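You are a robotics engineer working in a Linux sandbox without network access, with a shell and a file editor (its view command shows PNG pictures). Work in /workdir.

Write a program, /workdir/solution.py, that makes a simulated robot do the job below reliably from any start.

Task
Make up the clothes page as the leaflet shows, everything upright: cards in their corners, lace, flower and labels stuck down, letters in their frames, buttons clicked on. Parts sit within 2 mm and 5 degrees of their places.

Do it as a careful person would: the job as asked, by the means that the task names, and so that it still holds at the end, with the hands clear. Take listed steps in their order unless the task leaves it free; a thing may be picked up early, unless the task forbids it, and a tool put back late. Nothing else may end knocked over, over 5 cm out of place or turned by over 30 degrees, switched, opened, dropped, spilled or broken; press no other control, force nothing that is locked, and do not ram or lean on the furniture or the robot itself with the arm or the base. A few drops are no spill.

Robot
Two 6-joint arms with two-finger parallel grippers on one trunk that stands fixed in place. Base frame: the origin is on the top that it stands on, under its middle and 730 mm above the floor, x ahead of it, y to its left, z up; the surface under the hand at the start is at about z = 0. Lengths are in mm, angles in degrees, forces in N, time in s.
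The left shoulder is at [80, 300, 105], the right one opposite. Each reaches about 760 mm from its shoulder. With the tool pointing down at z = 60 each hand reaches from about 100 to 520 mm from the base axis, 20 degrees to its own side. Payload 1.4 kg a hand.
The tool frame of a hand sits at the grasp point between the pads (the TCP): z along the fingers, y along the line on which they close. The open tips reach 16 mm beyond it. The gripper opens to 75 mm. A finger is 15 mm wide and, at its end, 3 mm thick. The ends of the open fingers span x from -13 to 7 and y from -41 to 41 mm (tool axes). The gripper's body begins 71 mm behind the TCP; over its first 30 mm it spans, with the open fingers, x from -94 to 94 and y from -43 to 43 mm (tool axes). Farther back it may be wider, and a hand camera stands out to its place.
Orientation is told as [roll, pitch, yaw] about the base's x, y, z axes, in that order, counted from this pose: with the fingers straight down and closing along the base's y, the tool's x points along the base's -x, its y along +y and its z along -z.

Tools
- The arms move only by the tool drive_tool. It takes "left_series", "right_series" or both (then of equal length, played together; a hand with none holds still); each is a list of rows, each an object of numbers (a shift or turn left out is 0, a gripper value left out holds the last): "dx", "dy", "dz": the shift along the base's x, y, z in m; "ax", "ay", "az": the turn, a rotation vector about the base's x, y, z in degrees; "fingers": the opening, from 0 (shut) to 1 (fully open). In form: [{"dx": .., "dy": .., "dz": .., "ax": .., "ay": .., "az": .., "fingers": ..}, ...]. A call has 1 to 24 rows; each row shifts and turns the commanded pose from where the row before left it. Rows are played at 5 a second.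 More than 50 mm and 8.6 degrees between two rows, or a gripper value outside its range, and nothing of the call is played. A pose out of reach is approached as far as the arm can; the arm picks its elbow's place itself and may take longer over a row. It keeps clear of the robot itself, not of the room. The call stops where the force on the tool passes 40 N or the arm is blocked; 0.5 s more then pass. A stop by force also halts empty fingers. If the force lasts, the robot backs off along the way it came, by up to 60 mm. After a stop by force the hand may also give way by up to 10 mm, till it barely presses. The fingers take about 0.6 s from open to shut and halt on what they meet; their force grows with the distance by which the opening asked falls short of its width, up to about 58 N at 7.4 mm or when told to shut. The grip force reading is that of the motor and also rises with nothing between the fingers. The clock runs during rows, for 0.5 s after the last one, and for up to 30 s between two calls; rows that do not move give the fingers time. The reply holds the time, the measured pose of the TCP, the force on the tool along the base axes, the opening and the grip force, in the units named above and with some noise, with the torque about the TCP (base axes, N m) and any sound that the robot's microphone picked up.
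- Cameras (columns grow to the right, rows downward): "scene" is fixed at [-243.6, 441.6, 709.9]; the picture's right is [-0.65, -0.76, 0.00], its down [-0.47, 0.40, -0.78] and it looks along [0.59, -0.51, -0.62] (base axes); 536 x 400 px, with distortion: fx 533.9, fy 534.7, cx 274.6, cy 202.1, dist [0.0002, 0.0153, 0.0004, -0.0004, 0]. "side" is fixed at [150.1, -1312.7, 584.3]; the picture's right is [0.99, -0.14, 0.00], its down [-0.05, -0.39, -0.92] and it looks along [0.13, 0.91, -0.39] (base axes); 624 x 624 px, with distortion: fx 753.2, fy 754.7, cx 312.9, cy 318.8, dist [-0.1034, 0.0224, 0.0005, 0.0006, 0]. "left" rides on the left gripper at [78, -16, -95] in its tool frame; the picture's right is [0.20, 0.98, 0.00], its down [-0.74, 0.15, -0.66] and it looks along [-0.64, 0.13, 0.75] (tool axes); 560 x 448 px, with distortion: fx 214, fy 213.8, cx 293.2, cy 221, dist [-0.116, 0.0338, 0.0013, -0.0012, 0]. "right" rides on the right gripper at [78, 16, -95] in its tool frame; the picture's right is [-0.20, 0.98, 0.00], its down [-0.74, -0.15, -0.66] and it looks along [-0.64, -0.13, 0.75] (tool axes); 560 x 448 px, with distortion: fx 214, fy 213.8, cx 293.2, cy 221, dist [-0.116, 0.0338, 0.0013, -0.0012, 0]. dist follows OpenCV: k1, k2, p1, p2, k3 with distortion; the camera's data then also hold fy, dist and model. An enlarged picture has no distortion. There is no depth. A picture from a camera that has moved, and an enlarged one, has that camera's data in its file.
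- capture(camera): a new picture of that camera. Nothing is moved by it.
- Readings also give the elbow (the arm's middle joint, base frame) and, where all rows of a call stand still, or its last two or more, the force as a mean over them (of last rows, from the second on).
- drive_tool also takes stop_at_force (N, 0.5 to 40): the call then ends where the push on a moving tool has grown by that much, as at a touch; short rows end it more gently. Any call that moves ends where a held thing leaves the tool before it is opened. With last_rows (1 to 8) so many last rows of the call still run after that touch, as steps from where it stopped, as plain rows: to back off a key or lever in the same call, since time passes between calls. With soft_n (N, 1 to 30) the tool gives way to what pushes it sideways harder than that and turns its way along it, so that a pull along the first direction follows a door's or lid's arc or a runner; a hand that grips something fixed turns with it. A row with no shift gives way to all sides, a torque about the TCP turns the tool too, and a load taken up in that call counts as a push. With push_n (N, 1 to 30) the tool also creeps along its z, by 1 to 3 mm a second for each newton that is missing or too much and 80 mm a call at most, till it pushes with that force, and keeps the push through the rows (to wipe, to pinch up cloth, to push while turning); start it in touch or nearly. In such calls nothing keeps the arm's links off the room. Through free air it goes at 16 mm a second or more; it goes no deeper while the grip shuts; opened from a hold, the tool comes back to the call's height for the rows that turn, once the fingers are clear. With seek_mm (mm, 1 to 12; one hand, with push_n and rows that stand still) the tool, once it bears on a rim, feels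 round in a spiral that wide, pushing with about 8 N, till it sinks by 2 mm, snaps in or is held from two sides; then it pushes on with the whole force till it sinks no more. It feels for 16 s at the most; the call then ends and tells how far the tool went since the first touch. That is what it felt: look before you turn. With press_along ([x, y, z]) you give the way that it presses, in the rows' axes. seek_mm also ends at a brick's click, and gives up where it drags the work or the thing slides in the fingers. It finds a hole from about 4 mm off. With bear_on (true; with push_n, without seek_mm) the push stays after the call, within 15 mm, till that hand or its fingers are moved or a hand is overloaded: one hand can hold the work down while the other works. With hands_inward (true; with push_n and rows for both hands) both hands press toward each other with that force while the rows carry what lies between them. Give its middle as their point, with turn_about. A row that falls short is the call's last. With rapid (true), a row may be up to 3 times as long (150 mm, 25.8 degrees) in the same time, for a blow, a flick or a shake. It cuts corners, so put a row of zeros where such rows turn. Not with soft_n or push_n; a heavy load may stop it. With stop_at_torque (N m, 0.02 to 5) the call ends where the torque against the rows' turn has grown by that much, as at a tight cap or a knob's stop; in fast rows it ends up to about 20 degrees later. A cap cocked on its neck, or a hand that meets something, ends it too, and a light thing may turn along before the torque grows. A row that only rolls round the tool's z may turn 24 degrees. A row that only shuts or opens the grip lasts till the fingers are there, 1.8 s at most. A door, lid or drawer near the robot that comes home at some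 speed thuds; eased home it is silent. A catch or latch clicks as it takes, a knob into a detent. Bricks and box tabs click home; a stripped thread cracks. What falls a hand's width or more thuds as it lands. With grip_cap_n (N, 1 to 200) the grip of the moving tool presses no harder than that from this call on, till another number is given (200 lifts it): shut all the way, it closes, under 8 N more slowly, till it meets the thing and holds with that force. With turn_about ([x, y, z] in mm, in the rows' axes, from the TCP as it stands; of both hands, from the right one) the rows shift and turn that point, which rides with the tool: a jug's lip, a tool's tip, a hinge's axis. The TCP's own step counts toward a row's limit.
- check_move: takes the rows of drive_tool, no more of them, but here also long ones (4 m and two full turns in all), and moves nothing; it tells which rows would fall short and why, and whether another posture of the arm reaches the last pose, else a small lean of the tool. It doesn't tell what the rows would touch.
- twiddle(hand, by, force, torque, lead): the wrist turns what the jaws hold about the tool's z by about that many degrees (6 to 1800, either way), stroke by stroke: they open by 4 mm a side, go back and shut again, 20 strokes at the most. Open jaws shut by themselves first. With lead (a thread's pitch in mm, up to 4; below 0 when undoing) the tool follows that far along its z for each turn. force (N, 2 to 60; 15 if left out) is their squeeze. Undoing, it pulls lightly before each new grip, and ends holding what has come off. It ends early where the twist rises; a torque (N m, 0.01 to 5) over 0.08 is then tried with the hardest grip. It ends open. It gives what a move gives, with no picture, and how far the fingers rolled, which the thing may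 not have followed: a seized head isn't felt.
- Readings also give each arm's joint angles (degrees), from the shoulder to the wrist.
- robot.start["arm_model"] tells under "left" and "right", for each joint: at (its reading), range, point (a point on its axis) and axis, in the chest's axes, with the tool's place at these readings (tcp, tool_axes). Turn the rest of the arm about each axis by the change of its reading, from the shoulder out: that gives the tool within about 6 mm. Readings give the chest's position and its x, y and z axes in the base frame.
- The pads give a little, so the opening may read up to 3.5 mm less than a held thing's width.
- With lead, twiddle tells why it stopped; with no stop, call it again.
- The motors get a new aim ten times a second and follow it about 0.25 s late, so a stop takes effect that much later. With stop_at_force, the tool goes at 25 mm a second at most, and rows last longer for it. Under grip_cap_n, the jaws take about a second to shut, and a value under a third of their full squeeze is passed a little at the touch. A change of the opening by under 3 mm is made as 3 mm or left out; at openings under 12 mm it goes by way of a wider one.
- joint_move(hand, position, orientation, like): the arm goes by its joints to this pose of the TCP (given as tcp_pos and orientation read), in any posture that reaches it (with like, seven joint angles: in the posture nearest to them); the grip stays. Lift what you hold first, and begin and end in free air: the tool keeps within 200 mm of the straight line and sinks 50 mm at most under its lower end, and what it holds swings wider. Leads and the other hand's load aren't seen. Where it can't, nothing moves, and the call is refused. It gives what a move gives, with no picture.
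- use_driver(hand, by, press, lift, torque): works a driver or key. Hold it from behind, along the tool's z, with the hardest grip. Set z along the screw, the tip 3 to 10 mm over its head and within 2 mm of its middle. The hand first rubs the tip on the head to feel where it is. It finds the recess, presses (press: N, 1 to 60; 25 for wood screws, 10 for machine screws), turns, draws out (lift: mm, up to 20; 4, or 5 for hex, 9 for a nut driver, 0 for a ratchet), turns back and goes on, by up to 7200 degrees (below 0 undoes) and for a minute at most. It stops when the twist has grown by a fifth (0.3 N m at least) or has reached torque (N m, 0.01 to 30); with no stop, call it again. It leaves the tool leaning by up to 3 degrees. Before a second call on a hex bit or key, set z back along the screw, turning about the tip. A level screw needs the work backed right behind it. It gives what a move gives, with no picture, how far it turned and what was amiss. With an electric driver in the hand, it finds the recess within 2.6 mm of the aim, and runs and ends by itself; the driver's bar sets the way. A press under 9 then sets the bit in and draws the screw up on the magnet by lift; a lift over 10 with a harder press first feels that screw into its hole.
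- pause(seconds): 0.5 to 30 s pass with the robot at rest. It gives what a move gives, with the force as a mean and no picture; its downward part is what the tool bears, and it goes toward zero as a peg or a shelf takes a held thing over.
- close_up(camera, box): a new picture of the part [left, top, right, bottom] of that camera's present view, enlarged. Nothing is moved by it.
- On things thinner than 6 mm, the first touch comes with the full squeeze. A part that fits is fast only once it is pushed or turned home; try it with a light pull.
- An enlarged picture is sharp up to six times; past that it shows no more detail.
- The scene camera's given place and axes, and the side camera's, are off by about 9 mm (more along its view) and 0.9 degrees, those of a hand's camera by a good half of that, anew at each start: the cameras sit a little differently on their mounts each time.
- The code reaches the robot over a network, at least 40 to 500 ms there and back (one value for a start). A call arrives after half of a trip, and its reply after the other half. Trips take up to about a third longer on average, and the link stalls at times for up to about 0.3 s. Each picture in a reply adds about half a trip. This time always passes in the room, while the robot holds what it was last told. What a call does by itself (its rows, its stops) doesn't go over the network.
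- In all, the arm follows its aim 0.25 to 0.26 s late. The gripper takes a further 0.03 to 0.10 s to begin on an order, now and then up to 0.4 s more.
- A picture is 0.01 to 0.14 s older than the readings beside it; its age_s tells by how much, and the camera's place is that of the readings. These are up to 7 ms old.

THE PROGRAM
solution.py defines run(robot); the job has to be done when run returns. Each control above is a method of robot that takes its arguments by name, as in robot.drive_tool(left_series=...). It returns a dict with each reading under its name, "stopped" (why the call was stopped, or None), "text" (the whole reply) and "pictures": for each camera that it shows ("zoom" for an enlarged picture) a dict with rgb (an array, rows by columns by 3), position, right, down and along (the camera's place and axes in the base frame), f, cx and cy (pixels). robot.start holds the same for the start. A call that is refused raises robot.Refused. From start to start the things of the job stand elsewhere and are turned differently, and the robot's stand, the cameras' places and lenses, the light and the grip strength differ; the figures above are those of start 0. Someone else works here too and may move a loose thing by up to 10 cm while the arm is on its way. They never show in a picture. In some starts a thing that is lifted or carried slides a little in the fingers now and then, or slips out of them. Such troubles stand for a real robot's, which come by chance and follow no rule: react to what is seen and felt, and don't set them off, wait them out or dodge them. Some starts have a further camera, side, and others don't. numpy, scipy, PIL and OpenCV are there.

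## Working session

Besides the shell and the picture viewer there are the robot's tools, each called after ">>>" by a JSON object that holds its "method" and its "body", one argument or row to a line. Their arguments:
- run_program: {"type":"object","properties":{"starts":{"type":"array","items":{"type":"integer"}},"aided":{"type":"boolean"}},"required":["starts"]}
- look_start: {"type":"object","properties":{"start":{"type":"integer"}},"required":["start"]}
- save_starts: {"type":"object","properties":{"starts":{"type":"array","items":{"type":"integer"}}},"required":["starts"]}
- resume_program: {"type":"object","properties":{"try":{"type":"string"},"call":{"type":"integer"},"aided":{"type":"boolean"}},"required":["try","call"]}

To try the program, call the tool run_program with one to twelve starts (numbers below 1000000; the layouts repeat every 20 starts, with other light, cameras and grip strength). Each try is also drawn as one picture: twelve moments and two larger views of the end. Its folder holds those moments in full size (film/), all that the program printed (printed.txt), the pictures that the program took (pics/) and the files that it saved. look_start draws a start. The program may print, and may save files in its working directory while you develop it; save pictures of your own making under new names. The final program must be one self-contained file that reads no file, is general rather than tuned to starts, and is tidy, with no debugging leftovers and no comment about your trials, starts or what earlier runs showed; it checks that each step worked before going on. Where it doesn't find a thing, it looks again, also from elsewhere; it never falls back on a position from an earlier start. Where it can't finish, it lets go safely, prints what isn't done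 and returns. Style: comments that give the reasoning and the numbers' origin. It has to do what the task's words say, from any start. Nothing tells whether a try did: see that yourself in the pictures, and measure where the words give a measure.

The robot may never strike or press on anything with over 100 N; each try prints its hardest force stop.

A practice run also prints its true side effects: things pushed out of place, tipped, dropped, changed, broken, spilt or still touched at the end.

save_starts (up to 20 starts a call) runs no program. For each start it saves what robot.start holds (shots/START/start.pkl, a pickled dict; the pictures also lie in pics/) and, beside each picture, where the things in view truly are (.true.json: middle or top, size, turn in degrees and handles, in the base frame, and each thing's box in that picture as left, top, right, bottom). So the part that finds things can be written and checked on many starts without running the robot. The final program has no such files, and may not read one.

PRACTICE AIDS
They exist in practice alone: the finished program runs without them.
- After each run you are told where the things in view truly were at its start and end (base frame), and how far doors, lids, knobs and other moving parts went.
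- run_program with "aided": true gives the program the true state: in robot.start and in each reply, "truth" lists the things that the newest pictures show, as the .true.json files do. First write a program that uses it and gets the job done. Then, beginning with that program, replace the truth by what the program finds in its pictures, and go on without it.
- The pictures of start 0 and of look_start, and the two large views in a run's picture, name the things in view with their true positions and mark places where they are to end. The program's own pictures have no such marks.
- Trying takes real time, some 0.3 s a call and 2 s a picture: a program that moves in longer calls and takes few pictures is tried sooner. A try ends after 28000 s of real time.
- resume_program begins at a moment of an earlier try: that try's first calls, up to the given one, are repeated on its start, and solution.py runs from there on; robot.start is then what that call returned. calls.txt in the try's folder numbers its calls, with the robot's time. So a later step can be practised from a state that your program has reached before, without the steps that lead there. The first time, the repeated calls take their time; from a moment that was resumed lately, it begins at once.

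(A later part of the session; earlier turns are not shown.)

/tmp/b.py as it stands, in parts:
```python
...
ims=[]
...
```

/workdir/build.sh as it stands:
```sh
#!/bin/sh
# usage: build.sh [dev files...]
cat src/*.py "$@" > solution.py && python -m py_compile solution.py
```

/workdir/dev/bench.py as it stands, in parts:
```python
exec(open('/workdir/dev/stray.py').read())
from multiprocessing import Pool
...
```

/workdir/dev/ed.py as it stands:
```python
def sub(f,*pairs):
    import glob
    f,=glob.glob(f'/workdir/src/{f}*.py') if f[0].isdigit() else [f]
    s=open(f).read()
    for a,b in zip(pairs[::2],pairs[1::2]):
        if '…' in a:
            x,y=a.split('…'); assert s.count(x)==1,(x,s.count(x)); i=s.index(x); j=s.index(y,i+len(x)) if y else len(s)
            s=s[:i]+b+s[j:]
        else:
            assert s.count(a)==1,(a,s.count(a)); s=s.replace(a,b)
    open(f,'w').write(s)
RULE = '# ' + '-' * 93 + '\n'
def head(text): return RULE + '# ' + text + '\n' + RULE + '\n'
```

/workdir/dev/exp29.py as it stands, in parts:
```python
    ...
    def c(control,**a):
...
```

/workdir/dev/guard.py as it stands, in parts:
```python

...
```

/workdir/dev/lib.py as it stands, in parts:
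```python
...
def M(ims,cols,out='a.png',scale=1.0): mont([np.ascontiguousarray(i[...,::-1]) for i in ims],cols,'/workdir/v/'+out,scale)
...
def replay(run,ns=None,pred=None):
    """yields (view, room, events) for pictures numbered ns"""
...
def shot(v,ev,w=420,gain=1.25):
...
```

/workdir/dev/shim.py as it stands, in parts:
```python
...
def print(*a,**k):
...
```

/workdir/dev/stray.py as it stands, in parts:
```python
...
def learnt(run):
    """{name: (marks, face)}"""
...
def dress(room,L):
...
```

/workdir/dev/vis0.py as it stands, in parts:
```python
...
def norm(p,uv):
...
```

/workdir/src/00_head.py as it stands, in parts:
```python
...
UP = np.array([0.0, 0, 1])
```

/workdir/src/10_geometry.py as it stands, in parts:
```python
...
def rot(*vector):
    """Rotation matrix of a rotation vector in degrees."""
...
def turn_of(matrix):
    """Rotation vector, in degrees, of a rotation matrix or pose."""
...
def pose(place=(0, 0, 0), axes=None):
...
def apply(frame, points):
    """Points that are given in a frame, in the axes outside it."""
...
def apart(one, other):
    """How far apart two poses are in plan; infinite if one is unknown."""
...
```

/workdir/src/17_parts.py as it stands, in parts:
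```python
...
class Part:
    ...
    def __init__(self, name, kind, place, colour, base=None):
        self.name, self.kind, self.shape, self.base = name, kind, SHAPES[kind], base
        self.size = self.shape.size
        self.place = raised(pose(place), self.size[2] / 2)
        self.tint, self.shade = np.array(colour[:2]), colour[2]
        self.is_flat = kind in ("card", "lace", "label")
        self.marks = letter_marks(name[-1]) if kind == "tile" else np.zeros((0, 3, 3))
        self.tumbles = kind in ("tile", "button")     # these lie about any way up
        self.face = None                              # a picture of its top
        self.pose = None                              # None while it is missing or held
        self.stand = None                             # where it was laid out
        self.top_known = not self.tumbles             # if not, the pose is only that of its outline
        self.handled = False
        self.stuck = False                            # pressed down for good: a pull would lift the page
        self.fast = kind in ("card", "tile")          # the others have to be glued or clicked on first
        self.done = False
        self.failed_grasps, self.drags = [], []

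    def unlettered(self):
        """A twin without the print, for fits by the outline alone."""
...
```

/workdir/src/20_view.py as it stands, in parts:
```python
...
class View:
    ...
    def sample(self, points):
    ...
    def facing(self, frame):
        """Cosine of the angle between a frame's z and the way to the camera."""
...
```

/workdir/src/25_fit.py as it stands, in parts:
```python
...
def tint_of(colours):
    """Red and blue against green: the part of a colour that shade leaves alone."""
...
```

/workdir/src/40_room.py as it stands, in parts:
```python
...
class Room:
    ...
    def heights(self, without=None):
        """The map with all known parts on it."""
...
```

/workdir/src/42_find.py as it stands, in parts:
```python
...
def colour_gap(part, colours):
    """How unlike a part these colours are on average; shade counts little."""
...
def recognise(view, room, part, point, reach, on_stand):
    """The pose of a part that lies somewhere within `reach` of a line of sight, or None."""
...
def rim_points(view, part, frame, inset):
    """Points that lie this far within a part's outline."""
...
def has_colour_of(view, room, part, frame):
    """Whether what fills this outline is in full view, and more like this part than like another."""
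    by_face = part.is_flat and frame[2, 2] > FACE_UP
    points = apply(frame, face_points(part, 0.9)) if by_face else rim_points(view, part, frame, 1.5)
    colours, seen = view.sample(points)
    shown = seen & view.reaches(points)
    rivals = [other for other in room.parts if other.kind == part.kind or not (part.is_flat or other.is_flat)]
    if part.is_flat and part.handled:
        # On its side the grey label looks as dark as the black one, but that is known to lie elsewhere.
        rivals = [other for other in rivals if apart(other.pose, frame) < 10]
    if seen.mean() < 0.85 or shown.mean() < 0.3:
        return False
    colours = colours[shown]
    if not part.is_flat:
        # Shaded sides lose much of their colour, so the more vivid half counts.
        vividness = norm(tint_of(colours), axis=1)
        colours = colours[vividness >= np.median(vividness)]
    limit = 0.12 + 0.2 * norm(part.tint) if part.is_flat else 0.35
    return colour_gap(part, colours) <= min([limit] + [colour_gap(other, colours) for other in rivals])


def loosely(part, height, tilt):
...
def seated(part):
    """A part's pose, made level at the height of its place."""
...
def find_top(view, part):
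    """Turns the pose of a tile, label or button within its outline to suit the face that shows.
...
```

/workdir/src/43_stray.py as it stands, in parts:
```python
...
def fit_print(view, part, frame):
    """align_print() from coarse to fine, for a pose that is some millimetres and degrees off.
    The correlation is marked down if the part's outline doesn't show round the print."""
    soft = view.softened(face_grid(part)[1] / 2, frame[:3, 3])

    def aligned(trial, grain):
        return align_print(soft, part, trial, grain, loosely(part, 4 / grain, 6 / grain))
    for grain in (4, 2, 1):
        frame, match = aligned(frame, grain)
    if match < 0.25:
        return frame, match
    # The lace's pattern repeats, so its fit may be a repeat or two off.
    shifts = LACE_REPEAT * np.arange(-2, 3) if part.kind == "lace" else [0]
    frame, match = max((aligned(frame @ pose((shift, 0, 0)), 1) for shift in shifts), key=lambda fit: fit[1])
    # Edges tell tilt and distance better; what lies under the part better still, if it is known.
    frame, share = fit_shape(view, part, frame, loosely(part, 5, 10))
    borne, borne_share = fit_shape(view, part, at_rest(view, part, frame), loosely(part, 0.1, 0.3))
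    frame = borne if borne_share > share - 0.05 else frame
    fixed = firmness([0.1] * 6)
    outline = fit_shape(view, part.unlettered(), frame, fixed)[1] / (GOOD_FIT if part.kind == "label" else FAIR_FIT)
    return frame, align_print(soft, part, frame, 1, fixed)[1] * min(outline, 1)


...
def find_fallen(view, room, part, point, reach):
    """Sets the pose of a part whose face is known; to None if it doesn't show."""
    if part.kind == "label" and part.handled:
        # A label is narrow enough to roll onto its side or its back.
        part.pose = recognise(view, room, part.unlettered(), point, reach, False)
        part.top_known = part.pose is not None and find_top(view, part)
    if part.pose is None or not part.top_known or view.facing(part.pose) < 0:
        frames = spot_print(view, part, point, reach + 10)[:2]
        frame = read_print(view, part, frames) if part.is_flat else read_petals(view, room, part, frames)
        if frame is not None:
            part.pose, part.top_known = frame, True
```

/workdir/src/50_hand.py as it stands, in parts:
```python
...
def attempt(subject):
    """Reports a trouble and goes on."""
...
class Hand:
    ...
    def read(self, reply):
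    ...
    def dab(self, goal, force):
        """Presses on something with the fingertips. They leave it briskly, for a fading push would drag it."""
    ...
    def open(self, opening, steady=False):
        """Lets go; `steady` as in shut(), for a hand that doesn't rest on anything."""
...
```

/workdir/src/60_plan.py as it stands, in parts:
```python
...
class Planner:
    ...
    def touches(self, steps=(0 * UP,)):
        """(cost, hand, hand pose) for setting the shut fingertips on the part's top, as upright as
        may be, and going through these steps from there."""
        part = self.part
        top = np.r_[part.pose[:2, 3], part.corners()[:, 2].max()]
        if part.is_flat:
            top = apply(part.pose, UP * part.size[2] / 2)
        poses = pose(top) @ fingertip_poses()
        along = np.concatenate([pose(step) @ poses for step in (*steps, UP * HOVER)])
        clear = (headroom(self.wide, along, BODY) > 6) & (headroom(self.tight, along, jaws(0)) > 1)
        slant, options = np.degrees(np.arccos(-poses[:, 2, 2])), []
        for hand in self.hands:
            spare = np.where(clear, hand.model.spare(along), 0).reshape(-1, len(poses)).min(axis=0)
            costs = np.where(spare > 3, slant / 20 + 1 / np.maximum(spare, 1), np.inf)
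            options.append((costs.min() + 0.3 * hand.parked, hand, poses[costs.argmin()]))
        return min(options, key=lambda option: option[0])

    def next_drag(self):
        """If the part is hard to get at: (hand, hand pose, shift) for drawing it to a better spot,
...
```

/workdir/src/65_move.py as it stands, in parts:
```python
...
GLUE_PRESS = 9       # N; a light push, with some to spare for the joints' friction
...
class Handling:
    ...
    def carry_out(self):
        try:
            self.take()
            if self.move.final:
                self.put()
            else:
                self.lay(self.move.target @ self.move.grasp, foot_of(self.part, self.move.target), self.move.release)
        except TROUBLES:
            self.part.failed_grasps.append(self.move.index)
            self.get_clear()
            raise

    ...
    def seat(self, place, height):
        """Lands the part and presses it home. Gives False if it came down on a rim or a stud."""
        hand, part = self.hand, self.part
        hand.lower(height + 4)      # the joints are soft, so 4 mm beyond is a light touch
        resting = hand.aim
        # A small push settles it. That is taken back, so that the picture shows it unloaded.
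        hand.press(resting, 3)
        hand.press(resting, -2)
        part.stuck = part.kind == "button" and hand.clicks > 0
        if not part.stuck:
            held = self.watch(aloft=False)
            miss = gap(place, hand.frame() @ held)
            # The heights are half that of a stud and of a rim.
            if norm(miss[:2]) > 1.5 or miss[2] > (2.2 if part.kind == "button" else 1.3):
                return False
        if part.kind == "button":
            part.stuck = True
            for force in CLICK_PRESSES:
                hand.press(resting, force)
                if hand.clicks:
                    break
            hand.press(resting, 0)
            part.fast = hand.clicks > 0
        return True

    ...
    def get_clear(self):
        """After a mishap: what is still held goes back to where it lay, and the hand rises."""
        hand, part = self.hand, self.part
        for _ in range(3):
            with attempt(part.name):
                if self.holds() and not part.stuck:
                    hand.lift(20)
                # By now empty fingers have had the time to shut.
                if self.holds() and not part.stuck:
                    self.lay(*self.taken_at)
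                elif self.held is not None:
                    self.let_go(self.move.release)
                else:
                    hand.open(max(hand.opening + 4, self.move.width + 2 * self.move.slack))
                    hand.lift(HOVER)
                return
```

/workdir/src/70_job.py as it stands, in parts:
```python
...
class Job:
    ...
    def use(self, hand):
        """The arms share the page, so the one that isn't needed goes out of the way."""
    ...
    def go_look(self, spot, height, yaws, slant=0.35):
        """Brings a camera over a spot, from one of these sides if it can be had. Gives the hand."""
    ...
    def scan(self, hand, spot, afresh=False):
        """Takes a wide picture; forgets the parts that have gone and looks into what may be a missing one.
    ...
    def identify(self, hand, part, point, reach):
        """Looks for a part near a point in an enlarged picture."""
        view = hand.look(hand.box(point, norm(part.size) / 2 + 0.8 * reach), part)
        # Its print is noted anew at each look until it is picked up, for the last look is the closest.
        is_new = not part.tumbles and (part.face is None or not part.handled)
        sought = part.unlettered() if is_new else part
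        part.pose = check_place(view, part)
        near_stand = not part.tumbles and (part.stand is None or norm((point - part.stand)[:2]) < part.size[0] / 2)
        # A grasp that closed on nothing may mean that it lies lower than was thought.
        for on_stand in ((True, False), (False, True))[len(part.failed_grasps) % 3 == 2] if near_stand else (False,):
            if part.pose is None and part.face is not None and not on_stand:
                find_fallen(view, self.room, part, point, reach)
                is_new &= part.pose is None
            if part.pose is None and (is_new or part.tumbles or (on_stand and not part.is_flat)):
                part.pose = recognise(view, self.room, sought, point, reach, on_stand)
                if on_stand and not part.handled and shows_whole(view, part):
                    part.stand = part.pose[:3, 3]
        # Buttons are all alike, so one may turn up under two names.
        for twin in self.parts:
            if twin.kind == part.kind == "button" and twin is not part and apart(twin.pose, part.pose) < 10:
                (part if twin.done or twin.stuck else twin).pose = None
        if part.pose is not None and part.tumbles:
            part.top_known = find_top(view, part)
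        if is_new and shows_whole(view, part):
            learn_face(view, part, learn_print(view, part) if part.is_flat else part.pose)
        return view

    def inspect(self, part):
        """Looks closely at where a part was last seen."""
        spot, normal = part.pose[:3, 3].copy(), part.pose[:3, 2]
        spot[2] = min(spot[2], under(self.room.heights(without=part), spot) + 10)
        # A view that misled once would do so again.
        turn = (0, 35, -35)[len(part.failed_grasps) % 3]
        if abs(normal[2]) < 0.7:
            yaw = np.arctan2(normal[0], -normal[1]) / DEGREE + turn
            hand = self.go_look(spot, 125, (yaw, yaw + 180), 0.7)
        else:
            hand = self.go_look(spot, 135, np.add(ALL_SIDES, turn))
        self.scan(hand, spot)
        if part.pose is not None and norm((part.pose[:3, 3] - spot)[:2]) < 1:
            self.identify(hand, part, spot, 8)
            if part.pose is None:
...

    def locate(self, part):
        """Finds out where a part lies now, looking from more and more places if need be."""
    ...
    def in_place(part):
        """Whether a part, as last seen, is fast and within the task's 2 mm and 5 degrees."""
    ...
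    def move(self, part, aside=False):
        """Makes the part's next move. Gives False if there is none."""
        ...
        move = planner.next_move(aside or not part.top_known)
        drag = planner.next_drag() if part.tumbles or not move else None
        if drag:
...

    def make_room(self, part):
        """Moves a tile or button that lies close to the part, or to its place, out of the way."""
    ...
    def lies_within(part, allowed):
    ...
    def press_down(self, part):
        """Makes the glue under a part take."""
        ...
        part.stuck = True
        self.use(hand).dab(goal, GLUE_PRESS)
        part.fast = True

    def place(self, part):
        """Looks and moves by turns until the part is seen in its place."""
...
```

```bash
cd /workdir && grep -c "DROP" runs/031_*/log.txt | tr '\n' ' '; ./sm 031 60 | grep -v -E "DROP|dropped|Not done|OVER"; cat lg
```

```text
runs/031_start120/log.txt:8 runs/031_start121/log.txt:8 runs/031_start122/log.txt:7 runs/031_start123/log.txt:3 runs/031_start124/log.txt:6 runs/031_start125/log.txt:6 runs/031_start126/log.txt:8 runs/031_start127/log.txt:8 == 031_start120 moves 22
460 lace: the fingers closed to 11.2 mm on its 20.0 mm
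638 grey label: the fingers closed to 24.9 mm on its 40.0 mm
656 grey label: the fingers closed to 21.0 mm on its 40.0 mm
738 DRAG ('grey label',) right [140.2 -85.5 -0.9] [ 0. 0. -1.] [ -0. -50. 0.]
== 031_start121 moves 19
609 flower: it can't be made out between the fingers
== 031_start122 moves 16
== 031_start123 moves 6
217 DRAG ('floral card',) left [-324.5 54.6 4.3] [ 0. 0. -1.] [ -0. -25. 0.]
228 DRAG ('floral card',) left [-324.3 53.5 4.7] [ 0. 0. -1.] [ 21.7 -12.5 0. ]
239 DRAG ('floral card',) left [-323.5 53.1 4.7] [ 0. 0. -1.] [ -0. -25. 0.]
250 DRAG ('floral card',) left [-323.4 51.5 4.8] [ 0. 0. -1.] [ 21.7 -12.5 0. ]
261 DRAG ('floral card',) left [-322.9 51.3 4.3] [ 0. 0. -1.] [ 21.7 -12.5 0. ]
272 FAILED floral card [-351.1 24.9 -0.6 -7.9 -1.2 -9. ]
341 brands card: the fingers closed to 39.5 mm on its 57.0 mm
344 FAILED brands card [-359.3 162.7 2.1 -1.4 0.3 -3.1]
== 031_start124 moves 16
517 FAILED grey label [ 2.4 -1.6 -0. 0. -0.1 0.5]
== 031_start125 moves 17
282 brands card: (left hand): the held thing left the tool
322 lace: (left hand): the held thing left the tool
513 FAILED flower None
645 red label: it sits so in the fingers that they would touch down first
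940 FAILED red label None
if N[0]>MAXCALLS[0]: raise RuntimeError('too many calls')
RuntimeError: too many calls
== 031_start126 moves 15
545 FAILED grey label [-61. -37.7 -8.1 -22.2 -0.5 0.1]
819 FAILED black label None
== 031_start127 moves 20
488 grey label: the fingers closed to 17.4 mm on its 40.0 mm
#!/bin/sh
# usage: lg run from to [grep -v pattern]
grep -v "joints allow a turn about the tool's z of: [^'\"]*\"\] None" runs/$1/log.txt | sed "s/\"\(left\|right\) joints allow[^\"]*\"//; s/  */ /g; s/\[ /[/g; s/ \]/]/g; s/\.\([] ]\)/\1/g; s/-0\([] ]\)/0\1/g" | grep -v "text \[, .stops so far[^,]*,[^,]*\] None" | awk -v a=$2 -v b=$3 '$1>=a && $1<=b' | grep -Ev "${4:-zzzz}" | cut -c1-190
```

```bash
cd /workdir && ./lg 031_start120 622 790 "watch|lower|text|press" | cut -c1-130 | head -60; echo; ./lg 031_start124 470 517 "lower|text" | cut -c1-130
```

```text
 624 id grey label [26 -38.9 15] 8 -> None False d12 b0
 626 id grey label [-49.5 -57.6 6] 14 -> None False d0 b0
 627 id grey label [-56.1 -72.1 6] 14 -> None False d8 b0
 628 id grey label [26 -38.9 15] 50 -> [-10 -49.6 12.5 82.9 80.7 60.8] False d76 b0
 631 id grey label [-10 -49.6 10] 8 -> [-9.5 -55.8 13.6 52.8 -56.6 -72.6] False d0 b0
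 631 MOVE grey label right tilt 14 -5 idx 0 2 17 0 skew [0 0] slack 6.0 6.0 [-143.8 -95 2.5]
 634 track grey label [1.2 -8 0.6 -0.8 -1.2 2.7] 0.85 d27 b0
 636 shut 24.9 0.1
 638 ## grey label: the fingers closed to 24.9 mm on its 40.0 mm
 641 id grey label [-8.3 -63.8 14.2] 8 -> None False d0 b0
 643 id grey label [-54.8 -69.4 6] 14 -> None False d0 b0
 644 id grey label [35 -91.8 6] 14 -> None False d31 b0
 645 id grey label [-8.3 -63.8 14.2] 50 -> [-9.2 -52.4 13.9 88.9 79.4 61.3] False d34 b0
 648 id grey label [-9.2 -52.4 13.9] 8 -> [-11.2 -48.2 7.9 53.3 -51.2 -80.8] False d0 b0
 649 MOVE grey label left tilt 2 25 idx 1 0 59 0 skew [0 0] slack 6.0 6.0 [-143.8 -95 2.5]
 652 track grey label [-1.1 0.4 0.4 0.2 0.3 1.7] 0.60 d36 b0
 654 shut 21.0 0.0
 656 ## grey label: the fingers closed to 21.0 mm on its 40.0 mm
 659 id grey label [-12.3 -47.8 8.3] 8 -> None False d0 b0
 661 id grey label [-52.2 -60 6] 14 -> None False d12 b0
 662 id grey label [-54.8 -71.9 6] 14 -> None False d8 b0
 663 id grey label [-12.3 -47.8 8.3] 50 -> None False d29 b0
 666 id grey label [-49.6 -71.9 6] 14 -> None False d10 b0
 667 id grey label [-50.9 -56 6] 14 -> None False d17 b0
 670 id grey label [-59 -56.5 6] 14 -> None False d11 b0
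 671 id grey label [-55 -72.3 6] 14 -> None False d0 b0
 672 id grey label [-183.5 116 0] 14 -> None False d0 b0
 673 id grey label [-227 116 0] 14 -> None False d0 b0
 674 id grey label [-183.5 15.5 0] 14 -> None False d0 b0
 675 id grey label [-227 15.5 0] 14 -> None False d0 b0
 676 id grey label [-21.5 -133 0] 14 -> None False d0 b0
 680 id grey label [79.6 -5 6] 14 -> None False d38 b0
 681 id grey label [70.3 -16.9 6] 14 -> None False d40 b0
 684 id grey label [-64.3 -56.6 6] 14 -> None False d15 b0
 685 id grey label [-53.7 -55.2 6] 14 -> None False d15 b0
 686 id grey label [-183.5 12 0] 14 -> None False d0 b0
 687 id grey label [-227 12 0] 14 -> None False d0 b0
 690 id grey label [153.5 -249.3 6] 14 -> None False d0 b0
 691 id grey label [86.2 -13 6] 14 -> None False d32 b0
 695 id grey label [-77.8 216.3 6] 14 -> None False d0 b0
 696 id grey label [-79.2 224.2 6] 14 -> None False d0 b0
 697 id grey label [-183.5 15.5 0] 14 -> None False d0 b0
 701 id grey label [57.5 220.2 6] 14 -> None False d0 b0
 702 id grey label [200 28.8 6] 14 -> [206.3 26.1 -1 -179.7 10.8 0.2] True d0 b0
 705 id grey label [206.3 26.1 -1] 8 -> [206.5 26.3 -1 -179.7 10.1 0] True d0 b0
 705 MOVE grey label right tilt 40 -35 idx 0 0 44 0 skew [0 0] slack 6.0 6.0 [136.8 -94.5 3.1]
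 708 track grey label [-0.3 -3.6 -0.1 -0.1 0 1] 0.72 d0 b0
 710 shut 39.2 22.8
 711 track grey label [0 0 0 0.1 0 -0.1] 0.64 d0 b0
 722 id grey label [136.3 -94.3 5.8] 8 -> [137.3 -91.8 1.9 80 -50.2 -49.7] True d0 b0
 722 MOVE grey label right tilt -31 35 idx 0 2 12 0 skew [0 0] slack 6.0 6.0 [138.9 -87.2 1.5]
 728 shut 39.2 22.2
 738 id grey label [138.7 -84.2 5.7] 8 -> [140.2 -84.9 -3.9 -0.1 3.8 -109.6] True d0 b0
 738 ## DRAG ('grey label',) right [140.2 -85.5 -0.9] [0 0 -1] [0 -50 0]
 749 id grey label [140.2 -134.9 -3.9] 8 -> None False d0 b0
 751 id grey label [97.7 -86.4 6] 14 -> None False d15 b0
 752 id grey label [91.1 -67.9 6] 14 -> None False d15 b0
 753 id grey label [140.2 -134.9 -3.9] 50 -> [140.4 -85.9 -1 0 0 70.8] True d10 b0
 753 MOVE grey label right tilt -15 -15 idx 0 1 69 0 skew [0 0] slack 6.0 6.0 final
 757 track grey label [0.1 0 0 0 0 -0.4] 0.57 d41 b37

 471 id grey label [78.2 18.8 6] 14 -> None False d35 b0
 472 id grey label [92.8 2.9 6] 14 -> None False d32 b0
 476 id grey label [-57.7 -57.8 6] 14 -> None False d11 b0
 477 id grey label [-55 -72.3 6] 14 -> None False d0 b0
 478 id grey label [-183.5 116 0] 14 -> None False d0 b0
 479 id grey label [-227 114.5 0] 14 -> None False d0 b0
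 480 id grey label [-183.5 15.5 0] 14 -> None False d0 b0
 481 id grey label [-227 15.5 0] 14 -> None False d0 b0
 485 id grey label [226.1 -1.1 6] 14 -> [232.7 6.4 -0.3 -0.3 -11.1 -2.7] True d0 b0
 488 id grey label [232.7 6.4 -0.3] 8 -> [230 3.5 0.9 0.2 -10 -1.9] True d0 b0
 488 MOVE grey label right tilt -5 5 idx 0 1 1 0 skew [0 0] slack 6.0 6.0 final
 493 shut 12.2 20.8
 497 watch [4.6 1.3 36.8 0.6 -0.1 0.1] dots 86
 499 watch [-1.6 -0.9 12.5 0.2 0.4 0.3] dots 18
 501 watch [-0.8 0.7 7.9 0.8 0.9 0.4] dots 17
 503 watch [1.1 -1.1 0.1 -0.4 -0.3 0.4] dots 19
 508 id grey label [22.1 -38 8.1] 8 -> [23.3 -38.2 8 0 0 0.4] True d12 b0
 513 press 9 F [-0.95, -0.15, 10.74] at [24.1 -39.4 8.3]
 517 id grey label [23.3 -38.2 8] 8 -> [23.4 -38.6 8 0 -0.1 0.5] True d12 b0
 517 FAILED grey label [2.4 -1.6 0 0 -0.1 0.5] t 950.5
```

```bash
cd /workdir && ./lg 031_start123 330 346 "lower|text" | cut -c1-130; echo; ./lg 031_start125 380 410 "lower|text" | cut -c1-130 | head -14; echo; ./lg 031_start125 615 680 "lower|text" | cut -c1-130 | head -30; echo;  ./lg 031_start126 530 552 "lower|text" | cut -c1-130 | head -12
```

```text
 331 id brands card [-329.8 115.6 5.6] 8 -> [-329.7 115.8 5.5 -0.3 0 0] True d0 b13
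 331 MOVE brands card left tilt 25 25 idx 1 3 5 25 skew [0 0] slack 2.0 6.0 final
 339 shut 39.5 1.7
 341 ## brands card: the fingers closed to 39.5 mm on its 57.0 mm
 344 id brands card [-329.6 116 5.4] 8 -> [-330.3 108.7 4.6 -1.4 0.3 -3.1] True d0 b0
 344 FAILED brands card [-359.3 162.7 2.1 -1.4 0.3 -3.1] t 367.0


 615 track red label [0 -0.2 -0.1 -3.5 0 -0.1] 0.86 d45 b0
 615 watch [-0.7 0.8 33.3 -1.9 -0.5 0.4] dots 45
 617 watch [0.2 -0.9 10.5 0.3 -0.4 0.2] dots 31
 623 watch [-1.8 0.3 8.5 0.6 0.7 0.2] dots 30
 625 watch [-0.8 0.5 7.8 0.5 0.9 0] dots 33
 627 watch [0.8 -0.6 1 0 -0.2 0] dots 29
 629 watch [1 -0.7 10.4 -0.2 -0.8 0] dots 43
 631 watch [-0.7 -1.5 9.7 -0.5 -0.2 0.4] dots 31
 633 watch [-1.1 0.9 6.9 0.4 0.5 0] dots 30
 635 watch [-0.2 0.7 2 -0.2 -0.2 0] dots 31
 637 track red label [-0.1 5.5 8.5 -15.2 0.5 -0.4] 1.00 d39 b0
 637 watch [0.5 6 20.3 -15 -0.2 -0.3] dots 39
 639 track red label [0 -0.1 -0.4 -0.6 0.1 0] 0.54 d0 b0
 639 track red label [0 -0.5 -0.9 -7.1 0.2 -0.1] 0.89 d0 b0
 639 watch [0.1 -0.1 10.1 -0.7 0 0] dots 0
 645 ## red label: it sits so in the fingers that they would touch down first
 650 id red label [172.3 23.3 6] 8 -> [171.3 14.4 2.5 90.1 -1.2 -1.3] False d0 b0
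 655 id red label [171.3 14.4 2.5] 8 -> [171.5 14.5 2.5 -89.8 1.3 -1.2] True d0 b0
 655 MOVE red label right tilt 10 10 idx 0 0 20 12 skew [0 0] slack 6.0 6.0 [156.2 -61.9 2.5]
 661 shut 39.0 21.3
 673 id red label [156.4 -60.7 2.2] 8 -> None False d0 b0
 677 id red label [158.8 -61 6] 14 -> None False d0 b0
 678 id red label [-1 2.4 6] 14 -> None False d25 b0
 679 id red label [156.4 -60.7 2.2] 50 -> None False d0 b0

 531 ## DROP grey label
 533 ## grey label: dropped
 536 id grey label [21.9 -38.2 15] 8 -> None False d14 b0
 538 id grey label [-48.3 -58.3 6] 14 -> None False d9 b0
 539 id grey label [-50.9 -72.8 6] 14 -> [-42.6 -76 -0.7 -29.1 1.2 0.3] False d11 b0
 542 id grey label [-42.6 -76 -0.7] 8 -> None False d0 b0
 544 id grey label [-52.2 -57.8 6] 14 -> None False d0 b0
 545 id grey label [-50.8 -73.6 6] 14 -> [-40 -74.7 -0.1 -22.2 -0.5 0.1] False d8 b0
 545 FAILED grey label [-61 -37.7 -8.1 -22.2 -0.5 0.1] t 1278.7
 548 id letter S [213.5 56.4 0] 8 -> [214.2 56 2 0 0 73.9] True d0 b0
 549 id red label [345 0.9 6] 8 -> [345 0.9 6 0 0 0] True d0 b0
 549 MOVE red label right tilt 0 0 idx 0 0 0 0 skew [0 0] slack 6.0 6.0 final
```

```bash
cd /workdir && grep -n "flower" runs/031_start125/log.txt | sed -n 3,16p | sed 's/  */ /g' | cut -c1-110; cat show; ./show 031_start125 673 677 679 w=480 c=3; cp v/a.png /tmp/a1.png; ./show 031_start120 628 631 753 w=480 c=3; cp v/a.png /tmp/a2.png; grep -E "grey label|black label" runs/031_start126/log.txt | awk '$1>545' | sed 's/  */ /g' | cut -c1-100 | head -8
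```

```text
133: 359 MOVE flower left tilt 10 10 idx 1 0 2 0 skew [0. 0.] slack 6.0 6.0 final
135: 368 ## DROP flower
136: 370 ## flower: dropped
137: 373 id flower [10.2 24.8 19. ] 8 -> None True d9 b0
138: 375 id flower [-29.6 86.6 11. ] 14 -> None True d14 b0
139: 376 id flower [23.2 6.1 11. ] 14 -> None True d20 b0
140: 377 id flower [10.2 24.8 19. ] 50 -> None True d70 b0
141: 380 id flower [23.2 7.4 11. ] 14 -> None True d18 b0
142: 381 id flower [-95.6 -33.5 11. ] 14 -> None True d10 b0
143: 385 id flower [ 168. -164.7 11. ] 14 -> None True d0 b0
144: 386 id flower [ 197. -170. 11.] 14 -> None True d0 b0
145: 390 id flower [ 7. 1.6 11. ] 14 -> None True d37 b0
146: 391 id flower [ 29.4 -135.7 11. ] 14 -> None True d0 b0
147: 395 id flower [145.9 233.4 11. ] 14 -> None True d0 b0
#!/usr/bin/env python
# usage: sh run n n n [run n ...] [w=420] [c=3]
exec(open('/workdir/dev/lib.py').read())
A=[a for a in sys.argv[1:] if '=' not in a]; O=dict(a.split('=') for a in sys.argv[1:] if '=' in a); R={}
for a in A:
    if '_' in a: r=R.setdefault(a,[])
    else: r.append(int(a))
M([shot(v,ev,int(O.get('w',420)),float(O.get('g',1.25))) for run,ns in R.items() for v,room,ev in replay(run,ns)],int(O.get('c',3)))
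 627 id black label [174.8 0.9 6. ] 8 -> None True d0 b0
 629 id black label [177.1 4.6 6. ] 14 -> None True d0 b0
 630 id black label [20.1 56. 6. ] 14 -> None True d13 b0
 631 id black label [178.3 5.4 0. ] 14 -> None True d0 b0
 632 id black label [174.8 0.9 6. ] 50 -> None True d20 b0
 635 id black label [178.5 3.2 6. ] 14 -> None True d0 b0
 636 id black label [76.8 37.6 6. ] 14 -> None True d34 b0
 637 id black label [181.3 3.9 0. ] 14 -> None True d0 b0
```

```bash
cd /workdir && grep "id flower" runs/031_start125/log.txt | grep -E "\[ *-(1[6-9].|2[01].)\." | sed 's/  */ /g' | cut -c1-110 | head -5; N=$(grep "id flower" runs/031_start125/log.txt | grep -E "\[ *-(1[89].|20.)\." | awk '$1>370{print $1}' | head -1); ./show 031_start125 673 677 $N 031_start120 628 631 753 031_start126 629 031_start123 331 w=420 c=4
```

```text
 62 id flower [-200. -71.5 0. ] 14 -> [-194.9 -79.2 11. -0. 0. 0. ] True d0 b0
 359 id flower [-194.9 -79.2 11. ] 8 -> [-194.5 -79. 11. 0. -0. -0. ] True d0 b0
 400 id flower [-199.3 184.6 11. ] 14 -> None True d0 b0
 409 id flower [-206.8 -151.6 11. ] 14 -> None True d0 b0
 410 id flower [-191. -58.5 0. ] 14 -> None True d0 b11
```

View /workdir/v/a.png

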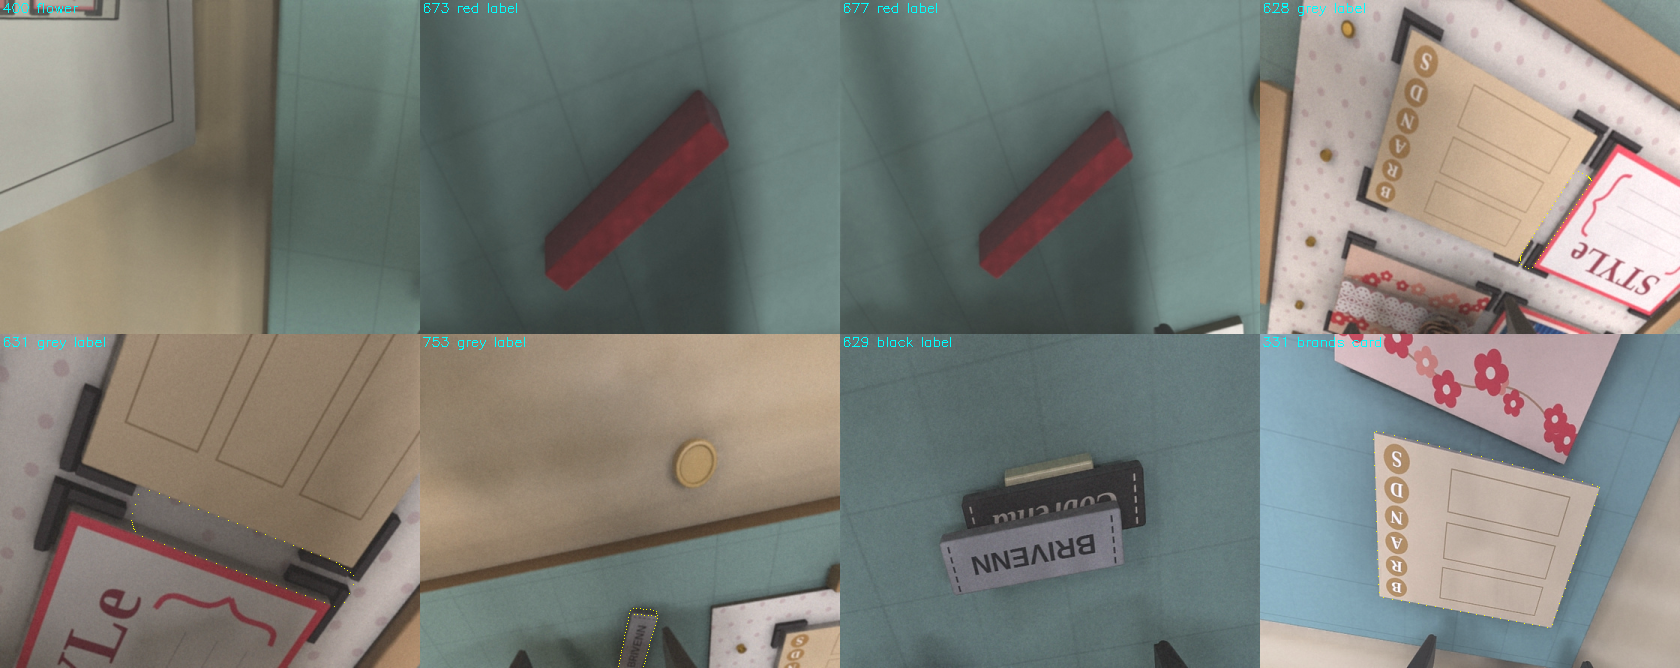

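```bash
cd /workdir && sed -n '/^def replay/,/^def shot/p' dev/lib.py && cat > /tmp/t7.py <<'EOF'
exec(open('/workdir/dev/stray.py').read())
run='031_start125'; L=learnt(run); ims=[]
_h=has_colour_of
def has_colour_of(v,room,p,F):
    r=_h(v,room,p,F); c,s=v.sample(rim_points(v,p,F,1.5)); print('  colour',r,F[:3,3],turn_of(F),tint_of(c.mean(0)),c.mean(),colour_gap(p,c),'q',sys._getframe(1).f_locals['quality']); return r
for v,room,ev in replay(run,[410,673,677,679]):
    dress(room,L)
    for e in ev:
        if e['kind']=='rec':
            p=[p for p in room.parts if p.name==e['part']][0]; p.pose=None; v.relief=room.heights(p); print(e['n'],e['args'])
            F=recognise(v,room,p.unlettered(),*e['args']); print('  ->',None if F is None else (F[:3,3],turn_of(F)))
    print([(t['name'],t['centre'],t['tilt']) for t in v.e['truth'] if 'flower' in t['name']])
    ims.append(shot(v,ev,420,1.25))
M(ims[:1],1)
EOF
python /tmp/t7.py
```

```text
def replay(run,ns=None,pred=None):
    """yields (view, room, events) for pictures numbered ns"""
    P=kit(); room=Room(P); cur=None; ev=[]
    def make():
        v=getview(cur); hide_gripper(v,cur['tips'],cur['w']); v.n=cur['n']
        for p,F in zip(P,cur['poses']): p.pose=F
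        v.part=None
        for e in ev:
            v.part=p=[p for p in P if p.name==e['part']][0]
            if e['marks'] is not None: p.marks=e['marks']
            p.top_known=e.get('top',True)
        v.relief=room.heights(v.part); return v,room,ev
    ok=lambda: cur is not None and (ns is None or cur['n'] in ns) and (pred is None or pred(cur,ev))
    for e in stream(run):
        if e['kind']=='room': room.fixed,room.clutter=np.float32(e['fixed']),np.float32(e['clutter'])
        if e['kind'] in('rec','track'): ev.append(e)
        if e['kind']=='pic':
            if ok(): yield make()
            cur,ev=e,[]
            if ns is not None and e['n']>max(ns): return
    if ok(): yield make()
def shot(v,ev,w=420,gain=1.25):
410 (array([-192.56,  -70.62,   11.  ]), 5, False)
  -> None
[('peach flower', [272.0, 171.0, 29.0], 65)]
673 (array([156.4 , -60.71,   2.16]), 8, False)
  colour False [155.87 -60.92   1.38] [ 79.82 -49.25 -49.29] [0.44 0.07] -1.2404099 0.3172936346675121 q 0.8569177627563477
  -> None
[('peach flower', [272.0, 171.0, 29.0], 64)]
677 (array([158.76, -60.99,   6.  ]), 14, False)
  colour False [155.86 -60.99   1.19] [ 79.81 -49.26 -49.3 ] [0.43 0.07] -1.1468619 0.31675500083283664 q 0.8493233680725097
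  -> None
[('peach flower', [272.0, 171.0, 29.0], 64)]
679 (array([156.4 , -60.71,   2.16]), 50, False)
  colour False [155.91 -61.07   1.03] [ 79.81 -49.28 -49.3 ] [0.43 0.07] -1.1838117 0.31864710130801216 q 0.8425479888916015
  -> None
[('peach flower', [272.0, 171.0, 29.0], 64)]
```

View /workdir/v/a.png

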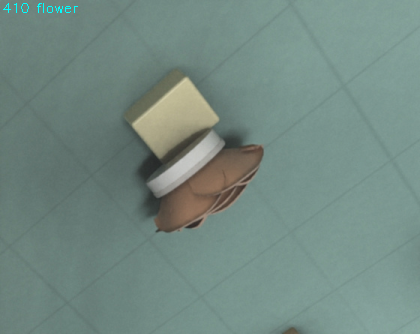

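```bash
cd /workdir && ls -d runs/0{19,2[0-9],3[01]}_* | wc -l; cat runs/0{19,2[0-9],3[01]}_*/log.txt | grep "##.*left the tool" | sed 's/.*## //; s/:.*//; s/.* \(card\|label\)/\1/; s/\(letter\|button\).*/\1/' | sort | uniq -c; cat runs/0{19,2[0-9],3[01]}_*/log.txt | grep " MOVE" | sed 's/.*MOVE //; s/ \(left\|right\) .*//; s/.* \(card\|label\)/\1/; s/\(letter\|button\).*/\1/' | sort | uniq -c
```

```text
88
      5 button
     10 card
      2 label
      7 lace
     10 letter
    202 button
    403 card
     89 flower
    320 label
     96 lace
    477 lettercat: 'runs/019_*/log.txt': No such file or directory
cat: 'runs/019_*/log.txt': No such file or directory
```

```bash
cd /workdir && cp -r src /tmp/src_031 && cat > /tmp/e.py <<'EOF'
exec(open('/workdir/dev/ed.py').read())
sub('42', '''    limit = 0.12 + 0.2 * norm(part.tint) if part.is_flat else 0.35
''', '''    limit = 0.12 + 0.2 * norm(part.tint) if part.is_flat else 0.35
    if part.kind == "label" and part.handled:
        limit *= 1.45      # its sides and back are darker and duller than its face
''')
sub('43', '''        # The lace looks the same both ways round…    return best


def read_petals''', '''        for yaw in (0, 180):
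            frame, match = fit_print(view, part, trial @ pose(axes=rot(0, 0, yaw)))
            # The lace looks the same both ways round, so the way in which it was carried counts.
            match -= 0.1 * (part.kind == "lace" and frame[0, 0] < 0)
            if match > most:
                best, most = frame, match
        if most > 0.9:
            break
''', '''        part.top_known = part.pose is not None and find_top(view, part)
''', '''        part.top_known = part.pose is not None and find_top(view, part)
        # Without its print, the grey one looks like the shaded gap between two cards.
        blank = part.pose is not None and not (part.top_known and view.facing(part.pose) > 0)
        if blank and part.name == "grey label" and abs(part.pose[:2, 3]).max() < 100 and not part.long_lost:
            part.pose = None
''')
sub('17', '''        self.done = False
''', '''        self.done = False
        self.long_lost = False                        # it has been sought all over in vain
        self.setbacks = 0
''')
sub('65', '''            self.part.failed_grasps.append(self.move.index)
''', '''            self.part.failed_grasps.append(self.move.index)
            self.part.setbacks += 1
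''')
sub('70', '[len(part.failed_grasps) % 3 == 2]', '[part.setbacks % 3 == 2]', '[len(part.failed_grasps) % 3]', '[part.setbacks % 3]',
'''            with attempt(part.name):
                self.scan(self.go_look(spot, 190''', '''            part.long_lost |= afresh
            with attempt(part.name):
                self.scan(self.go_look(spot, 190''',
'planner.next_drag() if part.tumbles or not move else None', 'planner.next_drag() if part.tumbles else None',
'''        part.stuck = True
        self.use(hand).dab''', '''        self.use(hand).dab''',
'''        # The flower is heavy enough to stick as it drops…    def make_up''', '''        for allowed in np.linspace(1.1, 1.8, 9):
            with attempt(part.name):
                self.locate(part)
                part.done = self.in_place(part)
                if part.done:
                    part.pose = seated(part)
                if part.done or part.pose is None or not self.advance(part, allowed):
                    return

    def advance(self, part, allowed):
        """Takes the next step with a part that was just seen. Gives False if there is none.
        A glued part is pressed down if it lies within `allowed`; pressing may add a millimetre."""
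        part.stuck &= apart(part.pose, part.place) < (40 if part.base else 2.5)
        if part.base and not part.fast:
            # One that has touched down may stick already, as may the heavy flower once it drops.
            # It could take its card along, so it is laid anew only if it is nearly out of the 2 mm.
            if self.lies_within(part, max(allowed, 1.5 * (part.kind == "flower"), 1.8 * part.stuck)):
                self.press_down(part)
                return True
            part.stuck = False
        # After this many failed moves, something unseen is in the way.
        if part.stuck or len(part.failed_grasps) > 7:
            return False
        if self.move(part) or self.make_room(part):
            return True
        part.setbacks += 1      # its pose may have been misjudged, so it is looked at from other sides
        return part.setbacks % 3 > 0

''',
'''        part.fast = True

''', '''        part.stuck = part.fast = True

''')
sub('60', '''        if part.is_flat:
            top = apply(part.pose, UP * part.size[2] / 2)
''', '')
EOF
python /tmp/e.py && ./build.sh && python dev/unused.py && python /tmp/t7.py | grep -e '->' && timeout 500 python dev/bench1.py zoom | head -22
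```

```text
unused ['run', '__init__', '_']
undefined set()
  -> None
  -> (array([156.47, -60.96,   2.48]), array([ 79.78, -49.04, -49.09]))
  -> (array([156.54, -61.02,   2.48]), array([ 79.77, -49.02, -49.08]))
  -> (array([156.67, -61.1 ,   2.49]), array([ 79.83, -48.95, -49.  ]))
zoom 178 / 191 time 4.0 match [0.   0.71 0.97] cands 
   t60 269 brands card 8 None 0.0 g 55
   t64 242 brands card 7 None 0.0 g 54
   t66 247 brands card 0 None 0.0 g 82
   101 537 grey label 0 [-2.1 -0.1 -3.3  3.9  0.2] 0.81 g 88
   102 262 style card 8 [-1.7  2.2 -2.6  1.3  0.8] 0.93 g 144
   102 469 grey label 26 None 0.0 g 15
   102 476 grey label 26 [ -1.7   1.9  -8.  -26.   -7.7] 0.52 g 18
   105 466 grey label 0 [-0.3 -0.6 -2.5  0.7  0.6] 0.99 g 0
   105 467 grey label 0 [-0.1 -0.6 -2.7  0.8  0.5] 0.99 g 0
   105 469 grey label 0 [ 0.1 -0.7 -2.9  0.8  0.5] 0.99 g 0
   105 603 red label 90 [ 1.5 -9.3 -0.5 -0.1  0. ] 0.0 g 0
   105 604 red label 90 None 0.0 g 0
   106 328 brands card 0 None 0.0 g 35
```

```bash
cd /workdir && cat > /tmp/e.py <<'EOF'
exec(open('/workdir/dev/ed.py').read())
sub('70', '''        self.use(hand).dab(goal, GLUE_PRESS)
        part.stuck = part.fast = True
''', '''        part.stuck = True
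        self.use(hand).dab(goal, GLUE_PRESS)
        part.fast = True
''', '''        if part.base and not part.fast:
''', '''        part.fast &= part.stuck or part.kind in ("card", "tile")
        if part.base and not part.fast:
''')
sub('43', '''    frame = borne if borne_share > share - 0.05 else frame
''', '''    sunken = frame[2, 3] < borne[2, 3]
    frame = borne if borne_share > share - (0.25 if sunken else 0.05) else frame
''')
EOF
python /tmp/e.py && timeout 500 python dev/bench1.py zoom | head -22
```

```text
zoom 176 / 191 time 4.3 match [0.   0.66 0.97] cands 
   t60 269 brands card 8 None 0.0 g 55
   t60 418 grey label 0 [-0.5 -1.1  0.5  5.4 -0.7] 0.8 g 11
   t60 421 grey label 0 [-11.7   1.2  -9.    0.2  -0.7] 0.48 g 80
   t60 426 grey label 0 [-0.7 -1.2  0.5  5.4 -0.9] 0.86 g 8
   t64 242 brands card 7 None 0.0 g 54
   t66 247 brands card 0 None 0.0 g 82
   101 537 grey label 0 [ 0.9 -0.4  1.   9.7 -0.5] 0.53 g 88
   102 469 grey label 26 None 0.0 g 15
   102 476 grey label 26 [ -1.7   1.9  -8.  -26.   -7.7] 0.52 g 18
   105 466 grey label 0 [-0.3 -0.6 -2.5  0.7  0.6] 0.99 g 0
   105 467 grey label 0 [-0.1 -0.6 -2.7  0.8  0.5] 0.99 g 0
   105 469 grey label 0 [ 0.1 -0.7 -2.9  0.8  0.5] 0.99 g 0
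   105 603 red label 90 [ 1.5 -9.3 -0.5 -0.1  0. ] 0.0 g 0
   105 604 red label 90 None 0.0 g 0
   106 328 brands card 0 None 0.0 g 35
```

```bash
cd /workdir && cat > /tmp/e.py <<'EOF'
exec(open('/workdir/dev/ed.py').read())
sub('43', '''    sunken = frame[2, 3] < borne[2, 3]
    frame = borne if borne_share > share - (0.25 if sunken else 0.05) else frame
''', '''    frame = borne if borne_share > share - 0.05 else frame
''')
EOF
python /tmp/e.py; grep -c sunken src/43_stray.py; ./build.sh dev/guard.py dev/shim.py && cp -r src /tmp/src_032; df -h /workdir | tail -1
```

```text
0
/dev/vda        252G   17G   65G  21% /
```

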